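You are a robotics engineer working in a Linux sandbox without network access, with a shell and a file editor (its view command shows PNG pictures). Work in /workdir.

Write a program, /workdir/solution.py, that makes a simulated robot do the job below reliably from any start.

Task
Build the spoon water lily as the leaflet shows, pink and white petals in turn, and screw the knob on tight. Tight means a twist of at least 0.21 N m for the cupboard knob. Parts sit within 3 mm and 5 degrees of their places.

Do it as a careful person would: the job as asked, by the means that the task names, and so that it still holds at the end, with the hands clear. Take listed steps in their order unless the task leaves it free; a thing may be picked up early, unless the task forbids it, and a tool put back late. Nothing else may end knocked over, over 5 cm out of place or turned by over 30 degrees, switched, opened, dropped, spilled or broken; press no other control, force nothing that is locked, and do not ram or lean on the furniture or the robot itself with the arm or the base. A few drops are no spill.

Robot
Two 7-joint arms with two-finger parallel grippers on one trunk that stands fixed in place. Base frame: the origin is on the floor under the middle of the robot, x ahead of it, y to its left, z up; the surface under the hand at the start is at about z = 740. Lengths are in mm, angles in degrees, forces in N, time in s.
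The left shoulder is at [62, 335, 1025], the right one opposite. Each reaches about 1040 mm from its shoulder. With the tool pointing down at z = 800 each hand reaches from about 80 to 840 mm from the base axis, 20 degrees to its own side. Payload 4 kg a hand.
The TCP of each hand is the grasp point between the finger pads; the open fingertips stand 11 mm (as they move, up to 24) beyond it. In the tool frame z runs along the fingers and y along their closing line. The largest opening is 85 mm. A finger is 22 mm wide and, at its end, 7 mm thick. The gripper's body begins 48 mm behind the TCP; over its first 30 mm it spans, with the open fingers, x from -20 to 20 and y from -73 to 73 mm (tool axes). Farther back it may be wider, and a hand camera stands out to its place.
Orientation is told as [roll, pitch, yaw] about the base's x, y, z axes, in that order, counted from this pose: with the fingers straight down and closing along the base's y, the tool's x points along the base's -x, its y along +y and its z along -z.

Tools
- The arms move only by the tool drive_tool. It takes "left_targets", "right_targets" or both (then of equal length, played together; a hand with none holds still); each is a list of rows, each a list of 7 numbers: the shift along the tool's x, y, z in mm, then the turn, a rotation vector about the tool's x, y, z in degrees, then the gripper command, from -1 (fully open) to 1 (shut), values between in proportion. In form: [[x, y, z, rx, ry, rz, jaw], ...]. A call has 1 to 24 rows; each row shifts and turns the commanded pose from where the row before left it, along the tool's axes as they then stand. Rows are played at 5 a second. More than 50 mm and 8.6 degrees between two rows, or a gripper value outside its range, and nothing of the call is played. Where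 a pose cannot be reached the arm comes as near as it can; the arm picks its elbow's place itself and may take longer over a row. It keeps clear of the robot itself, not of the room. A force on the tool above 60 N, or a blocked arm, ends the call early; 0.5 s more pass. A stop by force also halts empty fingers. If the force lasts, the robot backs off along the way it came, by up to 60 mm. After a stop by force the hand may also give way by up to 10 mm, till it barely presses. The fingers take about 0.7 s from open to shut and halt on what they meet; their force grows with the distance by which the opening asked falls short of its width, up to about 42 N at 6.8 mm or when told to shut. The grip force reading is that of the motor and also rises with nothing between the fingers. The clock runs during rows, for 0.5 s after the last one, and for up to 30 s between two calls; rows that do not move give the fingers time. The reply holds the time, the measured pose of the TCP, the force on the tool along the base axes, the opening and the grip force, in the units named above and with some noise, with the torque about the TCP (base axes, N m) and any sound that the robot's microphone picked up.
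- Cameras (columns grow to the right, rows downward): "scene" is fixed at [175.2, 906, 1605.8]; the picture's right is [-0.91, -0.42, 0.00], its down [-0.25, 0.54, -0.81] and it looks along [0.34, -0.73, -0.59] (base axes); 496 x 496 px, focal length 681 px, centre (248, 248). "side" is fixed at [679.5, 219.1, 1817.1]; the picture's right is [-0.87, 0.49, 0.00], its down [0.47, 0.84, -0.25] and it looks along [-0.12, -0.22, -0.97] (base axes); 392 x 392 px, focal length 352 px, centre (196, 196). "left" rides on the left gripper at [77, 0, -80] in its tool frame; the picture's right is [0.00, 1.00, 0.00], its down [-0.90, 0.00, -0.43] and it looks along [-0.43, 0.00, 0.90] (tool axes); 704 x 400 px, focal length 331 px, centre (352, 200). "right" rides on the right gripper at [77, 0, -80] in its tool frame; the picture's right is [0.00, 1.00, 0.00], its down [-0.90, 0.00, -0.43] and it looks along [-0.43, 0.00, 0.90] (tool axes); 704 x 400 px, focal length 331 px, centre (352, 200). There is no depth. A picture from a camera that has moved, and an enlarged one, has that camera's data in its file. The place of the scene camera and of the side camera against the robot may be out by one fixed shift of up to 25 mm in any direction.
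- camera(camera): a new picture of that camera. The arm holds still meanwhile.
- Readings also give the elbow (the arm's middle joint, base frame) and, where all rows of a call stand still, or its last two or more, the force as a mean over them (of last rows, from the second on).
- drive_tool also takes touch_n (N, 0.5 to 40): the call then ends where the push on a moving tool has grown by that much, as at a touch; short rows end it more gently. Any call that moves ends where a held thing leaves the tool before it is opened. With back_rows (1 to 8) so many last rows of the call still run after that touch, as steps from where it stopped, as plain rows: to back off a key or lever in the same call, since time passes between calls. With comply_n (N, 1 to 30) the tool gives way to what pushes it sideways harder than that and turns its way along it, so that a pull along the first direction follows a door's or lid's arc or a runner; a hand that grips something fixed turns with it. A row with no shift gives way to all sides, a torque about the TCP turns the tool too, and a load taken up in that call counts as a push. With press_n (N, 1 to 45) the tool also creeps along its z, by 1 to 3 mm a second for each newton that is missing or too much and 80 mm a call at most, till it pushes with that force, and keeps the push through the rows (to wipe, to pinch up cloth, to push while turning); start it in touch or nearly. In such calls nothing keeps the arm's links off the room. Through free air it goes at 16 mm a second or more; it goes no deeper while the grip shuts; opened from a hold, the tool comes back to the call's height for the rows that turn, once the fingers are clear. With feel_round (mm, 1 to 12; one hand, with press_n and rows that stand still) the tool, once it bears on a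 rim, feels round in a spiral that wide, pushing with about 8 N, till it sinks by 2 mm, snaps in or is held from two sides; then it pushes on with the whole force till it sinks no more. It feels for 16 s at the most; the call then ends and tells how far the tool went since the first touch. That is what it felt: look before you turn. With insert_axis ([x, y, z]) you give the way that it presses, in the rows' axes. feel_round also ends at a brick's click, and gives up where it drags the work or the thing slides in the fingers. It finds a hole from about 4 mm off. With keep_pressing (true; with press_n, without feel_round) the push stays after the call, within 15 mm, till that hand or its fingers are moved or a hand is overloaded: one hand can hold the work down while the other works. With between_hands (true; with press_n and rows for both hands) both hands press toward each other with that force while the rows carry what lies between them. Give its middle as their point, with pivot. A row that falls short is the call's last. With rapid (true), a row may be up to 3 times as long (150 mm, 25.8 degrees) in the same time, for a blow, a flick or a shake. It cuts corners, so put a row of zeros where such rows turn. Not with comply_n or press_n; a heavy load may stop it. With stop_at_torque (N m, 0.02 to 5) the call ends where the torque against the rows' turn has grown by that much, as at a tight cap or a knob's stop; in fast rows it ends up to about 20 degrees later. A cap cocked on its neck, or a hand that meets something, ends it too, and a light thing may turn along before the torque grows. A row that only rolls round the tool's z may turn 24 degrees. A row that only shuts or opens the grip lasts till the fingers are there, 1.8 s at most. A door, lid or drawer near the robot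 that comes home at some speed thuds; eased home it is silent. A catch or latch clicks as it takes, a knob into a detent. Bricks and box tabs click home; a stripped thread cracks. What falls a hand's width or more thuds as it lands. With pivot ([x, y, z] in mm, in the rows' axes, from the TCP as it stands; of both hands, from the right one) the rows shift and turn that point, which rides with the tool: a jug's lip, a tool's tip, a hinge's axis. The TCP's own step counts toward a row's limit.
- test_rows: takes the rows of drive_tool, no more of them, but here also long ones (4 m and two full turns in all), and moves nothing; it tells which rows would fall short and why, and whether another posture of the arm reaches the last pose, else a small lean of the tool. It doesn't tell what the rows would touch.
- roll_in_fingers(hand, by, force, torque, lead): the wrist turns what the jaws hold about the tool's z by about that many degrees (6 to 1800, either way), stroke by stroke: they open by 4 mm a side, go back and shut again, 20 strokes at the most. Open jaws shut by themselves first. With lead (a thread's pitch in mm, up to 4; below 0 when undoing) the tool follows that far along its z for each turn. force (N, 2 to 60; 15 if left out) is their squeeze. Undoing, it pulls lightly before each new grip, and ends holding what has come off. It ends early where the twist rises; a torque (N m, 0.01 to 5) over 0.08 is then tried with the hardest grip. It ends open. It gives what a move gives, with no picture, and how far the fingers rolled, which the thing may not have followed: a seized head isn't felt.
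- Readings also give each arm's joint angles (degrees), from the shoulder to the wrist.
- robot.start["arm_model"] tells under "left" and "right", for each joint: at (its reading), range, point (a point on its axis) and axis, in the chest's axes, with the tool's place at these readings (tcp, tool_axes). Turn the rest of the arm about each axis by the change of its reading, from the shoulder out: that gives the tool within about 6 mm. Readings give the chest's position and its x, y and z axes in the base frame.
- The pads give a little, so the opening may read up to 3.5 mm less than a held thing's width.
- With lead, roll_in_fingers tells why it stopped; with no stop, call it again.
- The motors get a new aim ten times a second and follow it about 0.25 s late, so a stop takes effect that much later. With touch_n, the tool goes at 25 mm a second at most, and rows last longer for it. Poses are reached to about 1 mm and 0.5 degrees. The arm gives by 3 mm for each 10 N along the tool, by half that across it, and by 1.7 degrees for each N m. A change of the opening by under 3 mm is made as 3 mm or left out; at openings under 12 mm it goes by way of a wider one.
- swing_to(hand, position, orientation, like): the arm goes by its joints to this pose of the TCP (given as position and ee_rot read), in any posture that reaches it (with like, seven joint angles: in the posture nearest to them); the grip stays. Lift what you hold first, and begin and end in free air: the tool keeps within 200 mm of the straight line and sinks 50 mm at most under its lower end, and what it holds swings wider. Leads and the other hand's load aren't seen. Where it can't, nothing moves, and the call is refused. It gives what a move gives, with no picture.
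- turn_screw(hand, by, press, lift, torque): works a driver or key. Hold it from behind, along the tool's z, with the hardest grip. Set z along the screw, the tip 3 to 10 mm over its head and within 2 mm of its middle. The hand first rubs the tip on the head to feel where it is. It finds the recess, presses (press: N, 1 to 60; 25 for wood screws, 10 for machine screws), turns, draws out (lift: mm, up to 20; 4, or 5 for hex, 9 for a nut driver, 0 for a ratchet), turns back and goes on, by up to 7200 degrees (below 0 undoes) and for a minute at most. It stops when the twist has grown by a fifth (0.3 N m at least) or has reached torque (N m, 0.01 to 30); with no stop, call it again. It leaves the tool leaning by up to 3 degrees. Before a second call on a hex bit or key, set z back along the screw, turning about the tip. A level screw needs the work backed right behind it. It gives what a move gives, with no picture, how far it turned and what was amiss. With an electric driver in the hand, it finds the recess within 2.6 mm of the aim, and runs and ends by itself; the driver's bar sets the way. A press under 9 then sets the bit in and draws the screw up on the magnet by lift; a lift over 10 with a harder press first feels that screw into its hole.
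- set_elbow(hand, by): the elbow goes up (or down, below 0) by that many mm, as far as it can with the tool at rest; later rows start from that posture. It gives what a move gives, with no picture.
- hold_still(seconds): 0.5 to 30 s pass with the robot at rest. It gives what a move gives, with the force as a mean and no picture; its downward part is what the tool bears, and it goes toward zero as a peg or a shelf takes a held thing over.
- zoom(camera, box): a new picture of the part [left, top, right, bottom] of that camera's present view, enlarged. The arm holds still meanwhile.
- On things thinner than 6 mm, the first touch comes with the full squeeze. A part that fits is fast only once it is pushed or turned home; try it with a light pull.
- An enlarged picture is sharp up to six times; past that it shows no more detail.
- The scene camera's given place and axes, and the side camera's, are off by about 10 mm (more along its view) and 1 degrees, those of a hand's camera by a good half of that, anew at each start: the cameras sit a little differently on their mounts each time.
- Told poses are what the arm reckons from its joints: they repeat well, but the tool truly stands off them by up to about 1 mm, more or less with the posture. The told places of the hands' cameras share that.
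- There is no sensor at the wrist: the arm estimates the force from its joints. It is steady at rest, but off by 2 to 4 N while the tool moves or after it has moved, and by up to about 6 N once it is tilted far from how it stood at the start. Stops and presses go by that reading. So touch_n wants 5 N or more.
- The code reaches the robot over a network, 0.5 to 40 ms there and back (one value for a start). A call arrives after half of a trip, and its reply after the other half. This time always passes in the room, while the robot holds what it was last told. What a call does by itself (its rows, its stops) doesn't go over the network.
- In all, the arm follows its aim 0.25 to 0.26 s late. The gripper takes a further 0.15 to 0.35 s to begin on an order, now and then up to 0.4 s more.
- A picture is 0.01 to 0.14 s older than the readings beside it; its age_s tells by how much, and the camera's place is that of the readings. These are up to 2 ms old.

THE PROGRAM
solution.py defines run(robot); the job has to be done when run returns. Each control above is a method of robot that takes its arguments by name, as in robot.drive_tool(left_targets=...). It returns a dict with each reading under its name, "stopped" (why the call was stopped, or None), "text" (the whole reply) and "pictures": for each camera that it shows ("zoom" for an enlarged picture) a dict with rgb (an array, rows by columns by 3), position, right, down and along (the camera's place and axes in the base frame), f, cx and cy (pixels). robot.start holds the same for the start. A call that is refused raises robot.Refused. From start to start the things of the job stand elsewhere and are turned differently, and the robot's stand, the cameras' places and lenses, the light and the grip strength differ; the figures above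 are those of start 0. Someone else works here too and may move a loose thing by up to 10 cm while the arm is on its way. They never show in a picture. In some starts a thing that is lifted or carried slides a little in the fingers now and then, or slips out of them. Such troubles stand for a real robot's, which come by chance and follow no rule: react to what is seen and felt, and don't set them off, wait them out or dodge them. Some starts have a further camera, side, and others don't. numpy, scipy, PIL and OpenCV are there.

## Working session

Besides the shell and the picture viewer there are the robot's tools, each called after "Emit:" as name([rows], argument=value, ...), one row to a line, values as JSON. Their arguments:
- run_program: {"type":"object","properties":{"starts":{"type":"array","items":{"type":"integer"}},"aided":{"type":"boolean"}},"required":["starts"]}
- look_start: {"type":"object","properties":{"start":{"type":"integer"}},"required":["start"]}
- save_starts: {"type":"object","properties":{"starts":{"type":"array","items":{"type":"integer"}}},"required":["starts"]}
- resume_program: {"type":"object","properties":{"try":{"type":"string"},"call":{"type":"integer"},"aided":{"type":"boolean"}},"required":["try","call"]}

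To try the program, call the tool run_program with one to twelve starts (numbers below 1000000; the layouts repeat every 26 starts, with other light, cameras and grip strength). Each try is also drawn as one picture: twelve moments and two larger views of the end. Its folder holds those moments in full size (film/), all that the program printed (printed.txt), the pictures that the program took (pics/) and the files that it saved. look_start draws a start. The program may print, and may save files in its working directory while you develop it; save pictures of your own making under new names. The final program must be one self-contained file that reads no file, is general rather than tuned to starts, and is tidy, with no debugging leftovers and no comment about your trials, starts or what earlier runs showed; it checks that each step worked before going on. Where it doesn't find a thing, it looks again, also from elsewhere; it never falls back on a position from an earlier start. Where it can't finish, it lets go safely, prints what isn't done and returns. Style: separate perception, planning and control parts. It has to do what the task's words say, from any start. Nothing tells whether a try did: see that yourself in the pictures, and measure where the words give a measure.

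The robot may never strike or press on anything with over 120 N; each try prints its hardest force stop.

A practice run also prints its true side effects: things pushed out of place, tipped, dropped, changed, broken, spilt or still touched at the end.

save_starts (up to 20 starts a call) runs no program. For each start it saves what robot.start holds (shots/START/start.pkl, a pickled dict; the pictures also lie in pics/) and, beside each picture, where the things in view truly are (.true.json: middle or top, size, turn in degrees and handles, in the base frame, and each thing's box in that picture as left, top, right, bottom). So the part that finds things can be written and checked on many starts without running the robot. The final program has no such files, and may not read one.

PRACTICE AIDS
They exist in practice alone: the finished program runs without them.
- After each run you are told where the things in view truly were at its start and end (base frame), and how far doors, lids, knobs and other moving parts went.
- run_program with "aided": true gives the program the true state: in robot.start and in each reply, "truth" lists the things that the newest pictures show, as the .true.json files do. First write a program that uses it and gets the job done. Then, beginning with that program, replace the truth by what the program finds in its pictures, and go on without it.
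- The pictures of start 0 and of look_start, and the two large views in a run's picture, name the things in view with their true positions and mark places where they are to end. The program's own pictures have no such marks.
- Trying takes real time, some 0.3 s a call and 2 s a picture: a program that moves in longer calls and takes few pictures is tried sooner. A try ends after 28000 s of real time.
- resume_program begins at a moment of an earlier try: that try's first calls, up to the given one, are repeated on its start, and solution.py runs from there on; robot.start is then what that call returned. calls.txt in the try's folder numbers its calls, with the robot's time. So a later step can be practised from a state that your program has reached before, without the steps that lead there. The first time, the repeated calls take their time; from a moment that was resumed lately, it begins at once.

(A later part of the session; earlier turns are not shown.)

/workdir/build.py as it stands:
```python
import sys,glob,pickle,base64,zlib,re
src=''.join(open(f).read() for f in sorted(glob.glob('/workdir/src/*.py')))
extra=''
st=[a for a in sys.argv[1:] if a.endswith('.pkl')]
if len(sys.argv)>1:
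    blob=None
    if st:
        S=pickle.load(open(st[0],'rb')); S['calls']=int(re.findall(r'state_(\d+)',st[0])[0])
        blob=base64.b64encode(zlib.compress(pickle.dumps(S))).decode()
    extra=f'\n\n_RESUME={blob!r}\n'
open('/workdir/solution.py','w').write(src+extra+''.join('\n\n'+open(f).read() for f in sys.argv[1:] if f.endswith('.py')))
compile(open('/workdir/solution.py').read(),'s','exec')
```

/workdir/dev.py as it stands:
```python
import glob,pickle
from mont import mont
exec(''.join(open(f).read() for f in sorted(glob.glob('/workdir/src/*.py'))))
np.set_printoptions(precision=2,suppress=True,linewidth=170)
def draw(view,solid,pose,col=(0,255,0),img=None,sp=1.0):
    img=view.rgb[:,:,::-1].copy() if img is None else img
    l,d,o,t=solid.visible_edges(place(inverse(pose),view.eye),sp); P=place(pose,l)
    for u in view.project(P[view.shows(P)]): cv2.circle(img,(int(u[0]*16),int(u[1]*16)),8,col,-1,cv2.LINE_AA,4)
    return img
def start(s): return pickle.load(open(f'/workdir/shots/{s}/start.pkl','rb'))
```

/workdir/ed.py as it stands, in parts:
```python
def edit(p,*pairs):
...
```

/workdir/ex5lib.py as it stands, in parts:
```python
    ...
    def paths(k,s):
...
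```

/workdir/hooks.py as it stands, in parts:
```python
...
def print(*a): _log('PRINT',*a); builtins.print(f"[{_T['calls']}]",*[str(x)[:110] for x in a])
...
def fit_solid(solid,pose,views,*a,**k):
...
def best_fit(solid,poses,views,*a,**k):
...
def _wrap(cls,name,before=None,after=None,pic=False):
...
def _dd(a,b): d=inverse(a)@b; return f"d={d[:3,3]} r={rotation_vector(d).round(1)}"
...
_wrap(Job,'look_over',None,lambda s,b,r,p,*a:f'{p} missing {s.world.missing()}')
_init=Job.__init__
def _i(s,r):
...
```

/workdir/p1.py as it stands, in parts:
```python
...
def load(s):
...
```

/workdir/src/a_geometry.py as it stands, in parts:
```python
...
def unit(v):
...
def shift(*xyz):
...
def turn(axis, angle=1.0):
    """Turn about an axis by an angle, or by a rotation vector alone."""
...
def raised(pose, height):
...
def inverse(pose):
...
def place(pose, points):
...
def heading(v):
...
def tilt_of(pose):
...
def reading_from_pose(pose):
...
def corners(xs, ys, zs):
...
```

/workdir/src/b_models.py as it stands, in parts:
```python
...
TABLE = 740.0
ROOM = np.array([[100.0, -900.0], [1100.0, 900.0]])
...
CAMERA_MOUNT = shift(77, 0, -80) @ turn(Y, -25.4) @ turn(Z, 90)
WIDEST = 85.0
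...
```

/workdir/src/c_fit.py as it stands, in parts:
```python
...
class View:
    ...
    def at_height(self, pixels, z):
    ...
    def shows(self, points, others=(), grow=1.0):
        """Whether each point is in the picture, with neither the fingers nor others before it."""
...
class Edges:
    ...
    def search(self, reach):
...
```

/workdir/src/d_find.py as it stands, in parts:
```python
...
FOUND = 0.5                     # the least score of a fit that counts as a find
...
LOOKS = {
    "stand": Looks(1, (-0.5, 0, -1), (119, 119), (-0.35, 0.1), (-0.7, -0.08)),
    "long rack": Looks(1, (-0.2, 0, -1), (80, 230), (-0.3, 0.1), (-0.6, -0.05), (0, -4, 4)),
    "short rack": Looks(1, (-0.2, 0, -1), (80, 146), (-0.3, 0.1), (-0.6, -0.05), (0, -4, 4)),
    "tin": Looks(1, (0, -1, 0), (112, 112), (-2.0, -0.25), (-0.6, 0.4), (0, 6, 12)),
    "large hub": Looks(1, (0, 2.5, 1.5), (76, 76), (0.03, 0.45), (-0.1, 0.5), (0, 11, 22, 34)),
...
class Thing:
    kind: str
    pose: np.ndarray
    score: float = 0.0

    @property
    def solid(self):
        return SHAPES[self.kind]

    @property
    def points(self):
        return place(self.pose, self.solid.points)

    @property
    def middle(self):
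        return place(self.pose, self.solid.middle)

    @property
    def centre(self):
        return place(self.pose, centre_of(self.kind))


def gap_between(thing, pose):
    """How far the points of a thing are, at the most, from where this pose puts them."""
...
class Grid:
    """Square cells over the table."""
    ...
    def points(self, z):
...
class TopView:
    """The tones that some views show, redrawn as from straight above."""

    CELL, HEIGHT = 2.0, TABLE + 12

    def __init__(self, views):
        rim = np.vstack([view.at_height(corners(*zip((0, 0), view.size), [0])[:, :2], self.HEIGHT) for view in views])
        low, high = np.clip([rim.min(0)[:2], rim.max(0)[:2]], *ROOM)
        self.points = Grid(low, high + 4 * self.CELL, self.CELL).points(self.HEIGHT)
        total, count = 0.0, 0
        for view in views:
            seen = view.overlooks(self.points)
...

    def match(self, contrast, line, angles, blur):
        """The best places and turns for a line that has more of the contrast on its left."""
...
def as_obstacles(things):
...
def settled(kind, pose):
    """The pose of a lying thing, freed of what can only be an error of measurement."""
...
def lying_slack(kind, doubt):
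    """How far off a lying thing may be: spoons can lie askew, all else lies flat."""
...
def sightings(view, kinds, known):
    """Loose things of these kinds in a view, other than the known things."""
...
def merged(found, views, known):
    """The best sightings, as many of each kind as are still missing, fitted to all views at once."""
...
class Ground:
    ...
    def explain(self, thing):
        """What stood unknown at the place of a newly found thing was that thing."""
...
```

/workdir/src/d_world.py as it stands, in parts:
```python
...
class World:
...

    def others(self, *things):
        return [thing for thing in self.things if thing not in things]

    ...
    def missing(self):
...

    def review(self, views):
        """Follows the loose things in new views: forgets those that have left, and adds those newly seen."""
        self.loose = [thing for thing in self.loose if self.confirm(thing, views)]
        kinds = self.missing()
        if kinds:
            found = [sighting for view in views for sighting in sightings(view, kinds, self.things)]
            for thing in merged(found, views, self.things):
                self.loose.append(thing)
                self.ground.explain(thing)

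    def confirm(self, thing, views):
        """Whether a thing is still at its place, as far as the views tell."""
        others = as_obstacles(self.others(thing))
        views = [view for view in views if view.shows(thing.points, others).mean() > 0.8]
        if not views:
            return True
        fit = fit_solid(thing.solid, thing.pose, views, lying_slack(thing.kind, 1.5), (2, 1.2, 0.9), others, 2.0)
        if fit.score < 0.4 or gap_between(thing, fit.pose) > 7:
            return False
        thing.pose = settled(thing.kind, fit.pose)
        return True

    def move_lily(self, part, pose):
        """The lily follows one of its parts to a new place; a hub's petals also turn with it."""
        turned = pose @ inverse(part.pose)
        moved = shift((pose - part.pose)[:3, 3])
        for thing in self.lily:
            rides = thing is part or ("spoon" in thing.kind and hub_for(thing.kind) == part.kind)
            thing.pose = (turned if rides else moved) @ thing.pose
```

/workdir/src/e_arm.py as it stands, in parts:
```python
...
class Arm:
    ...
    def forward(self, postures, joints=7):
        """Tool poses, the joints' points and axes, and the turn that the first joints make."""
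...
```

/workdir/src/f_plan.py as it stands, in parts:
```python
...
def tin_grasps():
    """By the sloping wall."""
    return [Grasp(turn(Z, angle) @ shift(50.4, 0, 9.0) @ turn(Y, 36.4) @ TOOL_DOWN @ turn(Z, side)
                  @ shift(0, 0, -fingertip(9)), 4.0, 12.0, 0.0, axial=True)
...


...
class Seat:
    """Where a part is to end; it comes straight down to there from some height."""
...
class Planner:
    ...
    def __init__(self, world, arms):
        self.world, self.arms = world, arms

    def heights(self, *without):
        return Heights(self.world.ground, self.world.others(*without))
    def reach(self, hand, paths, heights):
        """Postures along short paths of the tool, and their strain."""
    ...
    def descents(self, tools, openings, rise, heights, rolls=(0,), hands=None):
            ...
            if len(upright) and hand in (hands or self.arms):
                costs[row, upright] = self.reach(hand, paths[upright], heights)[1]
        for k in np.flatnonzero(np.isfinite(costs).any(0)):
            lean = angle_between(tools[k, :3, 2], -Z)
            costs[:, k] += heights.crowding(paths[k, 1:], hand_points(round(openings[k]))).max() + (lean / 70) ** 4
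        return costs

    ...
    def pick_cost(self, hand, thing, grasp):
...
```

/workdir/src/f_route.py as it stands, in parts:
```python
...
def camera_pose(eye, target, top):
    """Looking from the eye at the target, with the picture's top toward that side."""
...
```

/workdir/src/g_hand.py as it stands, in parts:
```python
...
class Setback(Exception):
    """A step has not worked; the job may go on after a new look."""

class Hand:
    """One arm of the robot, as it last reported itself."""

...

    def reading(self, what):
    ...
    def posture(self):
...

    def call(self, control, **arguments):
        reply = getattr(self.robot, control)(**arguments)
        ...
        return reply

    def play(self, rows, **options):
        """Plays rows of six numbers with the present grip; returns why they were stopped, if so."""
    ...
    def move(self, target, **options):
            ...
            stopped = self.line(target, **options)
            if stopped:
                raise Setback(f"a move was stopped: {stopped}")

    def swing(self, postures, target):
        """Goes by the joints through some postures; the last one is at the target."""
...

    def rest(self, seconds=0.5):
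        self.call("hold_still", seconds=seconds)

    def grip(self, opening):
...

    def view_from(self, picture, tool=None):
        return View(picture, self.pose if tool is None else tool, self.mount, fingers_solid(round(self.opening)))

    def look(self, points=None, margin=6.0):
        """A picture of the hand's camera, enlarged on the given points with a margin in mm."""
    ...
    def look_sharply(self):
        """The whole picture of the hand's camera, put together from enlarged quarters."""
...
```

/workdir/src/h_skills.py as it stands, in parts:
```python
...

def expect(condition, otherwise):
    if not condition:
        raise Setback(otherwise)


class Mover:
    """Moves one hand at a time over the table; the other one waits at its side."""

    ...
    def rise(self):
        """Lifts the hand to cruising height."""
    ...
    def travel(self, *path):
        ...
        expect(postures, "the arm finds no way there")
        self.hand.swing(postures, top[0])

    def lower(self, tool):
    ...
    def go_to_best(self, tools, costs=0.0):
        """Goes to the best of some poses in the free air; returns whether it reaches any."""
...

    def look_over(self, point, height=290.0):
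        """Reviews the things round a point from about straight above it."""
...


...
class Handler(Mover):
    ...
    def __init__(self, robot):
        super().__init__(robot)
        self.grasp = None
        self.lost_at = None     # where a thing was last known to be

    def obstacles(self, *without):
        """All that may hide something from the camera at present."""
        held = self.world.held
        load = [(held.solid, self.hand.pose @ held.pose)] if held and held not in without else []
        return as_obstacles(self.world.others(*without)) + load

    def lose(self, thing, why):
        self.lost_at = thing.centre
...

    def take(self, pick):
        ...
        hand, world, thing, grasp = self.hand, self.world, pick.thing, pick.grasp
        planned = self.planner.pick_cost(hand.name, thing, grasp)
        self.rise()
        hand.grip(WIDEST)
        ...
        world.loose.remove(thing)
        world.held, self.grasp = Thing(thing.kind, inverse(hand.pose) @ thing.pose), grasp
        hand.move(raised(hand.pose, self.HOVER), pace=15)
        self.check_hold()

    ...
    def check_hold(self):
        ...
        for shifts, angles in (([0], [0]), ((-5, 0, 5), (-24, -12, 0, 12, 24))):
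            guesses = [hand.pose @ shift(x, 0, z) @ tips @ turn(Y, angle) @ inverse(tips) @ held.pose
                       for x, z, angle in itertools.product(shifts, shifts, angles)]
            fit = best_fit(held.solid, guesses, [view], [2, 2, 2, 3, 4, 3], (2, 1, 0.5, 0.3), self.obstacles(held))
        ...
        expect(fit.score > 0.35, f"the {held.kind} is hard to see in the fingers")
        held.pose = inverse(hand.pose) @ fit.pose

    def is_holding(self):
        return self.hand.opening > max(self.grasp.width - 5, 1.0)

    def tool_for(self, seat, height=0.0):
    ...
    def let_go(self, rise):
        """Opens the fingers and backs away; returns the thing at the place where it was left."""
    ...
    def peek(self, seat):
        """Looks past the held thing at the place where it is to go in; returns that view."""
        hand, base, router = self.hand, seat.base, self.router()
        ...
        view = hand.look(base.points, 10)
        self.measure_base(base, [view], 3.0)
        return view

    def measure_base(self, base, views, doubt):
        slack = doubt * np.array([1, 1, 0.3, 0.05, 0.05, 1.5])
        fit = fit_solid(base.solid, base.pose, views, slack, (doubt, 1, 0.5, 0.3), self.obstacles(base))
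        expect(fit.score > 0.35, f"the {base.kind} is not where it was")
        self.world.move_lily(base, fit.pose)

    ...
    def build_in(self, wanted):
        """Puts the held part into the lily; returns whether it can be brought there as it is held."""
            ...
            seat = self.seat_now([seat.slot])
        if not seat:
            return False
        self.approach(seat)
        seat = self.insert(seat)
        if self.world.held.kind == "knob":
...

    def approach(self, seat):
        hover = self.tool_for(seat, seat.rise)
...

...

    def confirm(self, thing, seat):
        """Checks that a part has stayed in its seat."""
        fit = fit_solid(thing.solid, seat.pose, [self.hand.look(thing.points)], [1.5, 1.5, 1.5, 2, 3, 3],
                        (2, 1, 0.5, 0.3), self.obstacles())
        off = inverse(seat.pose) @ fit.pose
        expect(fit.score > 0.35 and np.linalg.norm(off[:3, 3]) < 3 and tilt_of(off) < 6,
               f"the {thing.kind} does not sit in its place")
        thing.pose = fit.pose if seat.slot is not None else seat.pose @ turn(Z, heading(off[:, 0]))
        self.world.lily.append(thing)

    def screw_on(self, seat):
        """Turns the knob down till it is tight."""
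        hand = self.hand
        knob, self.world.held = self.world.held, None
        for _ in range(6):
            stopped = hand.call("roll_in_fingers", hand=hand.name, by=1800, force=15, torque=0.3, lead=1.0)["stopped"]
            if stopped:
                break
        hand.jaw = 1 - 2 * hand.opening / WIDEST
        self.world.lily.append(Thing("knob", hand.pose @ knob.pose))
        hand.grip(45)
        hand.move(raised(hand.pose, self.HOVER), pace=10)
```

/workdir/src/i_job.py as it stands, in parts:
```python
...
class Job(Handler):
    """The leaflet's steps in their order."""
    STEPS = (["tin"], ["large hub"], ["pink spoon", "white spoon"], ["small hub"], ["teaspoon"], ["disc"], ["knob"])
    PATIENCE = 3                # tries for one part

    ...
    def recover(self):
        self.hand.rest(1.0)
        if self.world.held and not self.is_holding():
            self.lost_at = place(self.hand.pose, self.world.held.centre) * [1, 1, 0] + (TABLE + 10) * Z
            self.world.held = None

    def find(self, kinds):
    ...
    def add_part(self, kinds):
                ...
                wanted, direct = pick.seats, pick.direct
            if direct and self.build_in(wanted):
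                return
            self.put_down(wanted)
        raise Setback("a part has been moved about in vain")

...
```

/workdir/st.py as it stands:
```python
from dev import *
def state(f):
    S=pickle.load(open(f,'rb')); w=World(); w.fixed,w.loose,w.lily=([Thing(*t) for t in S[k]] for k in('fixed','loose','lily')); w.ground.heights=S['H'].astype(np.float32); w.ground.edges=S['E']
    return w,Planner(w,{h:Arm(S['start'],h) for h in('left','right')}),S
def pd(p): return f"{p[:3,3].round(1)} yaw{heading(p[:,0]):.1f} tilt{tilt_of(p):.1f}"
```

Emit:
resume_program(try="028_start0", call=355)

```text
start 0: the program ran to its end; ended at 496 s after 13 calls; force stops 0; side effects: sl low spoon1 is still touched; picture: runs/030_start0/film.png
truly, at the start (base frame, mm): lily stand middle [654.0, -133.0, 795.0], turned -77.0 degrees; tart tin middle [396.0, -260.0, 748.0], turned -119.0 degrees; large hub middle [503.0, -536.0, 756.0], turned 174.0 degrees; soup spoon middle [414.0, 233.0, 743.0], turned -74.0 degrees; soup spoon middle [589.0, 327.0, 743.0], turned -172.0 degrees; soup spoon middle [501.0, -61.0, 743.0], turned -147.0 degrees; soup spoon middle [524.0, 128.0, 743.0], turned -85.0 degrees; soup spoon middle [662.0, 211.0, 763.0], turned -110.0 degrees; soup spoon middle [759.0, 260.0, 743.0], turned 110.0 degrees; soup spoon middle [822.0, 147.0, 743.0], turned 163.0 degrees; soup spoon middle [736.0, 2.0, 743.0], turned 116.0 degrees; small hub middle [479.0, -406.0, 761.0], turned -51.0 degrees; teaspoon middle [729.0, -423.0, 760.0], turned -156.0 degrees; teaspoon middle [721.0, -294.0, 760.0], turned -86.0 degrees; teaspoon middle [868.0, -415.0, 742.0], turned 50.0 degrees; teaspoon middle [768.0, -370.0, 742.0],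 turned 12.0 degrees
truly, at the end (base frame, mm): lily stand middle [654.0, -133.0, 795.0], turned -77.0 degrees; tart tin middle [654.0, -132.0, 770.0], turned -96.0 degrees; large hub middle [653.0, -133.0, 780.0], turned 180.0 degrees; soup spoon middle [604.0, -83.0, 787.0], turned 135.0 degrees; soup spoon middle [716.0, 282.0, 972.0], turned -85.0 degrees; soup spoon middle [501.0, -61.0, 743.0], turned -147.0 degrees; soup spoon middle [653.0, -202.0, 787.0], turned -90.0 degrees; soup spoon middle [662.0, 211.0, 763.0], turned -110.0 degrees; soup spoon middle [584.0, -132.0, 787.0], turned 180.0 degrees; soup spoon middle [822.0, 147.0, 743.0], turned 163.0 degrees; soup spoon middle [736.0, 2.0, 743.0], turned 116.0 degrees; small hub middle [479.0, -406.0, 761.0], turned -51.0 degrees; teaspoon middle [729.0, -423.0, 760.0], turned -156.0 degrees; teaspoon middle [721.0, -294.0, 760.0], turned -86.0 degrees; teaspoon middle [868.0, -415.0, 742.0], turned 50.0 degrees; teaspoon middle [768.0, -370.0, 742.0], turned 12.0 degrees
```

```bash
cd /workdir; d=$(ls -d runs/* | tail -1); echo $d; cut -c1-200 $d/log.txt | head -32
```

```text
runs/030_start0
[331 479s] [-14.4  20.7 -25.3 119.   93.7  19.3  79.6]
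[331 482s] ok [ -5.9   25.75 -21.02 105.97  76.66  28.45  45.02] -> [ -4.2  25.4 -18.5 106.   75.7  27.5  45.8] 482.1
[331 484s] ok [  0.89  29.79 -17.59  95.54  63.03  35.77  17.35] -> [  1.6  29.6 -16.2  95.7  62.1  35.   18.3] 484.2
[331 485s] ok [  1.74  30.3  -17.16  94.23  61.32  36.69  13.89] -> [  2.7  30.1 -15.6  94.4  60.8  35.8  14. ] 485.1
[331 486s] ok [  2.59  30.8  -16.73  92.93  59.62  37.6   10.43] -> [  2.6  30.8 -16.8  93.1  60.1  37.6  10.1] 486.0
[331 487s] ok [  3.44  31.3  -16.3   91.63  57.92  38.52   6.97] -> [  3.4  31.3 -16.4  91.7  58.2  38.6   6.6] 486.9
[331 488s] ok [  4.29  31.81 -15.87  90.32  56.21  39.43   3.51] -> [  4.1  31.9 -16.2  90.3  56.4  39.6   3.6] 487.8
[331 489s] ok [  5.99  32.82 -15.02  87.72  52.8   41.26  -3.4 ] -> [  5.9  32.9 -15.3  87.8  53.3  41.3  -3.8] 488.9
[331 491s] ok [ 11.09  35.85 -12.45  79.9   42.58  46.75 -24.15] -> [ 10.6  36.  -13.2  79.6  42.7  47.1 -24.1] 490.6
[331 493s] ok [  2.59  30.8  -16.73  92.93  59.62  37.6   10.43] -> [  3.   30.7 -16.1  92.8  59.   37.4  10.7] 493.2
[331 493s] refused [-14.4  20.7 -25.3 119.   93.7  19.3  79.6] it found no way there; nothing moved
[331 495s] ok [  5.99  32.82 -15.02  87.72  52.8   41.26  -3.4 ] -> [  6.4  32.8 -14.5  87.7  52.5  41.1  -3.2] 494.6
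[331 495s] refused [-14.4  20.7 -25.3 119.   93.7  19.3  79.6] it found no way there; nothing moved
[331 496s] ok [  0.89  29.79 -17.59  95.54  63.03  35.77  17.35] -> [  2.   29.5 -15.9  95.8  62.4  34.9  17.4] 496.3
```

```bash
cd /workdir
python - <<'EOF'
import pickle
for f in ('runs/025_start2/state_0130.pkl','runs/025_start2/state_0142.pkl'):
    S=pickle.load(open(f,'rb')); print([(k,p[:3,3].round()) for k,p,s in S['lily']])
F,Lo,H,E=pickle.load(open('v/w2.pkl','rb')); print([(k,p[:3,3].round()) for k,p,s in Lo if k=='stand'])
EOF
grep -l "roll_in_fingers" runs/*/calls.txt | head; cat runs/021*/printed.txt | cut -c1-330 | tail -30
```

```text
[('stand', array([658., -71., 741.]))]
[('stand', array([658., -71., 741.]))]
[('stand', array([658., -71., 739.]))]
runs/018_start0/calls.txt
runs/019_start0/calls.txt
runs/020_start0/calls.txt
```

```bash
cd /workdir && cat runs/020*/printed.txt | cut -c1-420 | tail -42; sed -n 128,142p runs/025_start2/calls.txt | tr '\n' ';'; python mont.py v/m.jpg 4 0.62 runs/025_start2/film/*
```

```text
resume keys ['stopped', 'text', 'time_s', 'chest position', 'chest axes', 'fingers rolled', 'strokes', 'pictures', 'arm_model']
0 [-0.08, 0.24, 0.24] 77.2 20.1 880.1 30.8 []
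1 [-0.09, 0.02, 0.38] 73.3 19.6 879.8 30.8 []
2 [-0.22, -0.04, 0.34] 69.4 19.7 879.6 30.8 []
3 [-0.09, 0.17, 0.39] 65.4 19.9 879.5 30.8 []
4 [-0.33, 0.16, 0.47] 61.5 19.9 879.3 31.2 []
5 [-0.03, -0.13, 0.4] 57.7 19.3 879.1 31.2 []
6 [-0.16, -0.05, 0.23] 53.6 20.1 878.4 31.2 []
7 [0.1, 0.09, 0.38] 49.5 20.1 877.9 31.2 []
8 [-0.27, -0.04, 0.27] 45.1 20.1 877.5 31.2 []
9 [-0.19, -0.21, 0.21] 41.2 19.2 876.9 31.2 []
10 [-0.25, -0.17, 0.34] 37.2 19.9 876.2 30.8 []
11 [-0.12, -0.17, 0.45] 33.6 20.2 875.8 30.8 []
12 [-0.07, -0.12, 0.31] 29.5 19.9 874.6 31.2 []
13 [-0.31, -0.03, 0.42] 25.4 19.8 874.5 31.2 []
14 [-0.22, -0.12, 0.36] 21.4 19.1 873.7 31.2 []
15 [-0.2, -0.28, 0.21] 17.0 19.6 873.0 30.8 []
16 [-0.12, 0.05, 0.23] 13.4 19.3 872.4 30.8 []
17 [-0.16, -0.05, 0.43] 9.5 18.8 871.7 30.8 []
18 [-0.27, -0.1, 0.43] 5.5 18.9 870.8 31.2 []
19 [-0.25, -0.18, 0.46] 1.5 19.4 870.5 31.2 []
20 [-0.2, -0.15, 0.23] -2.9 19.6 869.7 31.2 []
21 [-0.08, -0.2, 0.3] -6.9 18.7 869.0 30.8 []
22 [-0.2, -0.2, 0.51] -10.7 19.8 868.2 30.8 []
23 [-0.08, -0.22, 0.27] -11.7 21.9 868.0 30.4 []
24 [0.07, -0.32, 0.15] -11.8 21.7 868.0 30.4 []
25 [-0.1, -0.1, 0.28] -12.1 21.3 867.9 30.4 []
26 [-0.1, -0.09, 0.31] -12.1 21.4 867.9 30.4 []
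27 [-0.15, -0.1, 0.28] -12.2 21.2 867.9 30.4 []
28 [0.04, -0.23, 0.11] -12.3 21.0 867.9 30.4 []
29 [0.06, -0.26, 0.17] -12.3 20.3 867.9 30.4 []
open [-0.08, -0.15, 0.04]
128 191.1 s zoom;129 191.1 s zoom;130 191.1 s zoom;131 225.1 s swing_to;132 229.1 s swing_to;133 230.1 s hold_still;134 230.1 s camera;135 232.1 s drive_tool;136 237.0 s drive_tool;137 238.0 s hold_still;138 238.0 s zoom;139 239.7 s drive_tool;140 240.7 s hold_still;141 240.8 s zoom;142 242.6 s hold_still;
```

View /workdir/runs/025_start2/film.png

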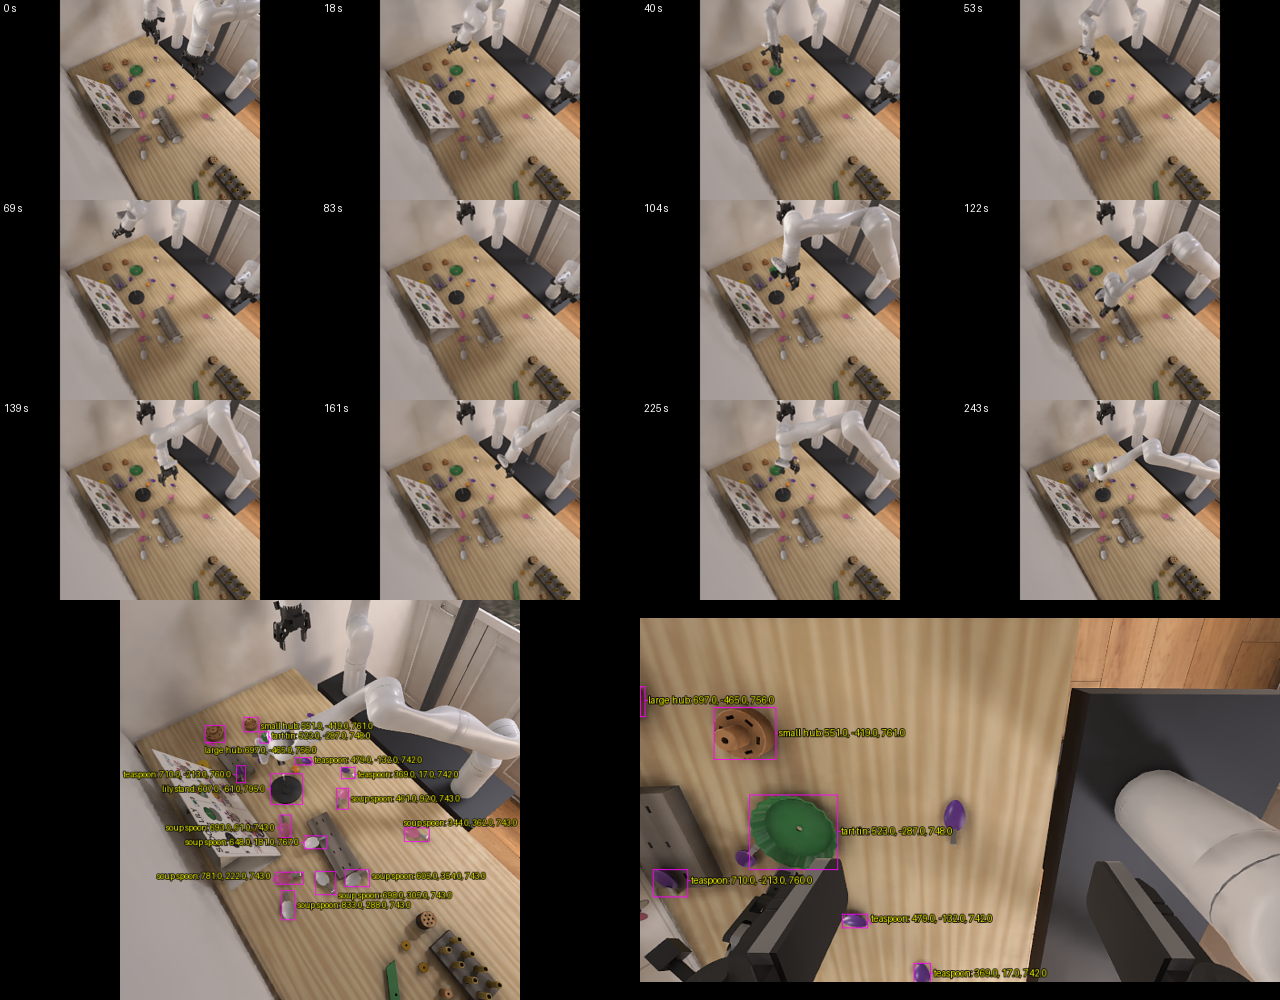

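```bash
cd /workdir && python - <<'EOF'
from ed import edit
edit('d_find.py',
('''    CELL, HEIGHT = 2.0, TABLE + 12

    def __init__(self, views):
        rim = np.vstack([view.at_height(corners(*zip((0, 0), view.size), [0])[:, :2], self.HEIGHT) for view in views])
        low, high = np.clip([rim.min(0)[:2], rim.max(0)[:2]], *ROOM)
        self.points = Grid(low, high + 4 * self.CELL, self.CELL).points(self.HEIGHT)
''','''    CELL = 2.0

    def __init__(self, views, z=TABLE + 12):
        rim = np.vstack([view.at_height(corners(*zip((0, 0), view.size), [0])[:, :2], z) for view in views])
        low, high = np.clip([rim.min(0)[:2], rim.max(0)[:2]], *ROOM)
        self.points = Grid(low, high + 4 * self.CELL, self.CELL).points(z)
'''))
edit('d_world.py',
(('    def review(self, views):','    def move_lily'),'''    def review(self, views):
        """Follows the things in new views: forgets those that have left, and adds those newly seen."""
        if self.lily and self.seen_at(self.crown, views) is None:
            self.follow_lily(views)
        for thing in list(self.loose):
            pose = self.seen_at(thing, views)
            if pose is None:
                self.loose.remove(thing)
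            else:
                thing.pose = settled(thing.kind, pose)
        kinds = self.missing()
        if kinds:
            found = [sighting for view in views for sighting in sightings(view, kinds, self.things)]
            for thing in merged(found, views, self.things):
                self.loose.append(thing)
                self.ground.explain(thing)

    def seen_at(self, thing, views):
        """A thing's pose as far as the views tell, or None if it is no longer at its place."""
        others = as_obstacles(self.others(thing))
        views = [view for view in views if view.shows(thing.points, others).mean() > 0.8]
        if not views:
            return thing.pose
        fit = fit_solid(thing.solid, thing.pose, views, lying_slack(thing.kind, 1.5), (2, 1.2, 0.9), others, 2.0)
        return fit.pose if fit.score > 0.4 and gap_between(thing, fit.pose) < 7 else None

    def follow_lily(self, views, load=()):
        """Looks for the lily round its last place; returns whether it is found."""
        crown = self.crown
        spots = [spot for spot, _ in TopView(views, crown.centre[2]).spot(crown.kind)
                 if np.linalg.norm(spot - crown.centre) < 140]
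        guesses = [shift(spot - crown.centre) @ crown.pose @ turn(Z, angle - LOOKS[crown.kind].turns[-1] / 2)
                   for spot in spots[:3] for angle in LOOKS[crown.kind].turns]
        fit = best_fit(crown.solid, [crown.pose, *guesses], views, lying_slack(crown.kind, 4), (5, 2, 1.2, 0.8),
                       [*as_obstacles(self.others(*self.lily)), *load])
        if fit.score > FOUND:
            self.move_lily(crown, fit.pose)
        return fit.score > FOUND

'''),
('''    def others(self, *things):''','''    @property
    def crown(self):
        """The topmost of the parts on the rod."""
        return [thing for thing in self.lily if "spoon" not in thing.kind][-1]

    def others(self, *things):'''))
edit('g_hand.py',
(('    def swing(self, postures, target):','    def rest('),'''    def swing(self, posture, target=None, halvings=3):
        """Goes by the joints to a posture, in shorter swings if need be."""
        target = self.arm.forward(posture[None])[0][0] if target is None else target
        position, orientation = reading_from_pose(target)
        try:
            stopped = self.call("swing_to", hand=self.name, position=position, orientation=orientation,
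                                like=posture.tolist())["stopped"]
            expect(not stopped, f"a swing was stopped: {stopped}")
        except self.robot.Refused as refusal:
            expect(halvings, f"a swing was refused: {refusal}")
            self.swing((self.posture + posture) / 2, None, halvings - 1)
            self.swing(posture, target, halvings - 1)

'''),
('''            if stopped:
                raise Setback(f"a move was stopped: {stopped}")
''','''            expect(not stopped, f"a move was stopped: {stopped}")
'''),
('''class Hand:
''','''def expect(condition, otherwise):
    if not condition:
        raise Setback(otherwise)


class Hand:
'''),
('''    def call(self, control''','''    @property
    def twist(self):
        """The torque that the tool bears about its own axis."""
        return float(self.pose[:3, 2] @ self.reading("ft_torque"))

    def call(self, control'''),
('''    def view_from(self''','''    def roll(self, **arguments):
        """Turns what is between the fingers stroke by stroke; returns why that stopped, if so."""
        stopped = self.call("roll_in_fingers", hand=self.name, **arguments)["stopped"]
        self.jaw = 1 - 2 * self.opening / WIDEST
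        return stopped

    def view_from(self'''))
edit('f_plan.py',
('''        self.world, self.arms = world, arms
''','''        self.world, self.arms = world, arms
        self.failures = {hand: [] for hand in arms}     # tool poses at which something went wrong
'''),
('''                costs[row, upright] = self.reach(hand, paths[upright], heights)[1]
''','''                costs[row, upright] = self.reach(hand, paths[upright], heights)[1]
            for failure in self.failures[hand]:
                costs[row] += np.linalg.norm((tools - failure) / [1, 1, 1, 40], axis=(1, 2)) < 0.4
'''))
edit('h_skills.py',
('''def expect(condition, otherwise):
    if not condition:
        raise Setback(otherwise)


''',''),
('''        self.hand.swing(postures, top[0])
''','''        for posture in postures[:-1]:
            self.hand.swing(posture)
        self.hand.swing(postures[-1], top[0])
'''),
(('    def look_over(self','\n\n# ====='),'''    def view_over(self, point, height=290.0, side=None):
        """A sharp view of a point from about straight above, or from a side; None if there is none."""
        self.rise()
        if not self.world.held:
            self.hand.grip(WIDEST)
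        inward = unit((self.hand.arm.shoulder - point) * [1, 1, 0])
        top = point + height * Z + (0 if side is None else place(turn(Z, side), 0.45 * height * X))
        options = list(itertools.product((0, 60, 120, 200), range(0, 360, 45)))
        tools = [camera_pose(top + back * inward, point, turn(Z, yaw)[:3, 0]) @ turn(X, -10) @ inverse(CAMERA_MOUNT)
                 for back, yaw in options]
        return self.hand.look_sharply() if self.go_to_best(tools, np.array(options)[:, 0] / 200) else None

    def look_over(self, point, height=290.0, side=None):
        view = self.view_over(point, height, side)
        if view:
            self.world.review([view])

    def load(self):
        """The held thing as something that may stand before the lens."""
        held = self.world.held
        return [(held.solid, self.hand.pose @ held.pose)] if held else []

    def find_lily(self):
        for side in (None, 180, 90, -90):
            view = self.view_over(self.world.crown.centre, 330, side)
            if view and self.world.follow_lily([view], self.load()):
                return
        raise Setback("the lily is nowhere to be seen")
'''),
(('    def obstacles(self','    def lose('),'''    def obstacles(self, *without):
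        """All that may hide something from the camera at present."""
        return as_obstacles(self.world.others(*without)) + ([] if self.world.held in without else self.load())

'''),
('''        self.grasp = None
''','''        self.grasp = None
        self.gripped = None     # how the held thing sat in the fingers when it last slid or was taken
        self.aim = None         # the tool's pose for the grasp or the seat at hand
'''),
('''        planned = self.planner.pick_cost(hand.name, thing, grasp)
''','''        planned, self.aim = self.planner.pick_cost(hand.name, thing, grasp), thing.pose @ grasp.tool
'''),
('''        world.held, self.grasp = Thing(thing.kind, inverse(hand.pose) @ thing.pose), grasp
''','''        self.grasp, self.gripped, self.aim = grasp, inverse(hand.pose) @ thing.pose, None
        world.held = Thing(thing.kind, self.gripped)
'''),
('inverse(tips) @ held.pose\n','inverse(tips) @ self.gripped\n'),
('''        held.pose = inverse(hand.pose) @ fit.pose
''','''        held.pose = inverse(hand.pose) @ fit.pose
        if gap_between(held, self.gripped) > 2.5:
            self.gripped = held.pose
'''),
('''        self.measure_base(base, [view], 3.0)
        return view

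    def measure_base(self, base, views, doubt):
''','''        self.measure_base(base, [view], 3.0)

    def measure_base(self, base, views, doubt):
'''),
('''place where it is to go in; returns that view."""''','''place where it is to go in."""'''),
('''        expect(fit.score > 0.35, f"the {base.kind} is not where it was")
''','''        if fit.score < 0.45:
            self.find_lily()
            raise Setback(f"the {base.kind} is not where it was")
'''),
('''        if not seat:
            return False
        self.approach(seat)
''','''        if not seat or (self.world.held.kind == "knob" and not self.holds_squarely()):
            return False
        self.aim = self.tool_for(seat)
        self.approach(seat)
'''),
('''    def approach(self, seat):''','''    def holds_squarely(self):
        """Whether the held part's axis is that of the tool."""
        pose = self.world.held.pose
        return np.linalg.norm(pose[:2, 3]) < 1.5 and tilt_of(pose) > 176

    def approach(self, seat):'''),
(('    def confirm(self, thing, seat):',None),'''    def confirm(self, thing, seat):
        """Checks that a part has stayed in its seat."""
        fit = fit_solid(thing.solid, seat.pose, [self.hand.look(thing.points)], [1.5, 1.5, 1.5, 2, 3, 3],
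                        (2, 1, 0.5, 0.3), self.obstacles())
        off = inverse(seat.pose) @ fit.pose
        expect(fit.score > 0.35 and np.linalg.norm(off[:3, 3]) < 3 and tilt_of(off) < 6,
               f"the {thing.kind} does not sit in its place")
        thing.pose = fit.pose if seat.slot is not None else seat.pose @ turn(Z, heading(off[:, 0]))
        self.world.lily.append(thing)

    def screw_on(self, seat):
        """Turns the knob down till it is tight."""
        hand, knob = self.hand, self.world.held.pose
        for _ in range(6):
            if hand.roll(by=1800, force=15, torque=0.3, lead=1.0):
                break
        for _ in range(3):
            twist = self.try_twist()
        thing = self.let_go(self.HOVER)
        self.confirm(thing, Seat(raised(seat.pose, -7) @ turn(Z, heading((inverse(seat.pose) @ thing.pose)[:, 0])), 0))

    def try_twist(self):
        """Turns the knob on with the hardest grip; returns the twist that it then withstands."""
        hand = self.hand
        hand.grip(0)
        hand.play([[0, 0, 0, 0, 0, 1]] * 12, stop_at_torque=0.25)
        hand.rest(1.0)
        loaded = hand.twist
        hand.grip(self.grasp.opening)
        hand.rest(1.0)
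        return hand.twist - loaded
'''))
edit('i_job.py',('PATIENCE = 3  ','PATIENCE = 5  '),
('''        self.hand.rest(1.0)
''','''        self.hand.rest(1.0)
        if self.aim is not None:
            self.planner.failures[self.hand.name].append(self.aim)
            self.aim = None
'''),
('''            if direct and self.build_in(wanted):
                return
''','''            if direct and self.build_in(wanted):
                self.aim = None
                return
'''))
edit('f_plan.py',('shift(50.4, 0, 9.0) @ turn(Y, 36.4)','shift(50.4, 0, 9.0) @ turn(Y, 33.0)'))
s=open('hooks.py').read()
s=s.replace("_init=Job.__init__","""_wrap(Job,'try_twist',lambda s:(s.hand.pose,s.hand.twist),lambda s,b,r:f'{r:.3f} before {b[1]:.3f} after {s.hand.twist:.3f} {_dd(b[0],s.hand.pose)}')
_wrap(Job,'find_lily',lambda s:s.world.crown.pose,lambda s,b,r:_dd(b,s.world.crown.pose),True)
_init=Job.__init__""")
open('hooks.py','w').write(s)
EOF
cat > lg.py <<'EOF'
import sys,re,glob
# condensed log: one line a part
for d in sys.argv[1:]:
    print('==',d); out=''
    for l in open(d+'/log.txt'):
        m=re.match(r'\[(\d+) (\d+)s\]\s+(\S+)\s*(.*)',l)
        if not m: out+='\n'+l.rstrip()[:160]; continue
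        n,t,w,r=m.groups(); sc=re.search(r'score (\S+)',r); sc=sc.group(1)[1:] if sc else ''
        v=lambda k:[float(x) for x in re.search(k+r'=\[([^\]]*)\]',r).group(1).split()]
        f=lambda a:','.join('%.1f'%x for x in a); N=lambda a:sum(x*x for x in a)**.5
        if w=='TAKE':
            q=re.match(r'(\w)\w+ (.*?) \[(.*?)\] yaw(\S+) tilt(\S+) pitch(\S+) roll(\S+) w(\S+) lean(\S+) (\S+) slot (\S+) cost (\S+)',r).groups()
            out+=f"\n{n} {q[0]} {q[1].split()[0]} ({','.join(x.split('.')[0] for x in q[2].split()[:2])}) t{float(q[4]):.0f} p{q[5]} l{q[8]}{' RELAY w'+q[7] if q[9]!='direct' else ''} s{q[10][0]} c{q[11]}"
        elif 'FAIL' in r: out+=f' {w}!{sc}'
        elif w in('close_in','check_hold','measure_base'):
            big=N(v('d'))>(3 if w=='close_in' else 1.8) or N(v('r'))>(8 if w=='close_in' else 3)
            if big or float('0'+sc)<.6: out+=f" {w[:2]}{sc}[{f(v('d'))}|{f(v('r'))}]"
        elif w=='insert': out+=f" in[{f(v('d'))}]"
        elif w=='confirm': out+=f" ok{sc}[{f(v('d'))}|{N(v('r')[:2]):.1f}]"
        elif w=='take': pass
        elif w=='call':
            if 'touch' in r.split('stopped:')[1][:70] and "'touch_n': 7" in r: out+=' T'
            else: out+=f'\n     {n} call '+re.sub(r'\s+',' ',r)[:230]
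        elif w=='calibrate_on': out+='\n  cal '+re.sub(r'\s+',' ',r[r.index('tilt'):]).replace('np.float64','')
        else: out+=f'\n     {n} {t}s {w} '+re.sub(r'\s+',' ',r)[:170]
    print(out.strip('\n'))
EOF
python lg.py runs/027_start0 | head -9; python build.py hooks.py
```

```text
== runs/027_start0
109 l tin (396,-260) t1 p23 l36 sN c0.1 ch.62[0.5,0.3,3.7|-3.7,2.9,0.0] in[1.3,0.1,-1.8] ok.61[1.1,0.1,-1.7|0.4]
148 r large (503,-536) t0 p-0 l0 sN c0.3 ch.83[0.2,-0.3,0.2|-0.3,-0.1,-6.7] in[0.0,0.4,-1.3] ok.82[-0.3,-0.2,-0.5|0.4]
191 r pink (520,171) t21 p5 l26 s6 c0.4
     236 call drive_tool {'touch_n': 7} stopped: stopped in row 8 (right hand): the force on the tool changed by as much as was asked; the commanded pose now lies on the row's line, as far along as the tool got {'stopped in row 8 (right hand)': in[-0.0,-0.1,-0.8] ok.80[-1.4,0.1,0.8|2.5]
241 l white (400,274) t24 p5 l29 s3 c0.7 in[-0.8,0.1,-0.2] ok.80[-1.2,0.0,0.6|2.2]
283 l pink (775,220) t22 p10 l32 s4 c0.6
     326 call drive_tool {'touch_n': 7} stopped: stopped in row 8 (left hand): the force on the tool changed by as much as was asked; the commanded pose now lies on the row's line, as far along as the tool got {'stopped in row 8 (left hand)': " in[-0.6,0.3,0.9] ok.81[-0.9,0.5,1.4|2.5]
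331 l pink (630,333) t24 p15 l38 s2 c0.9
```

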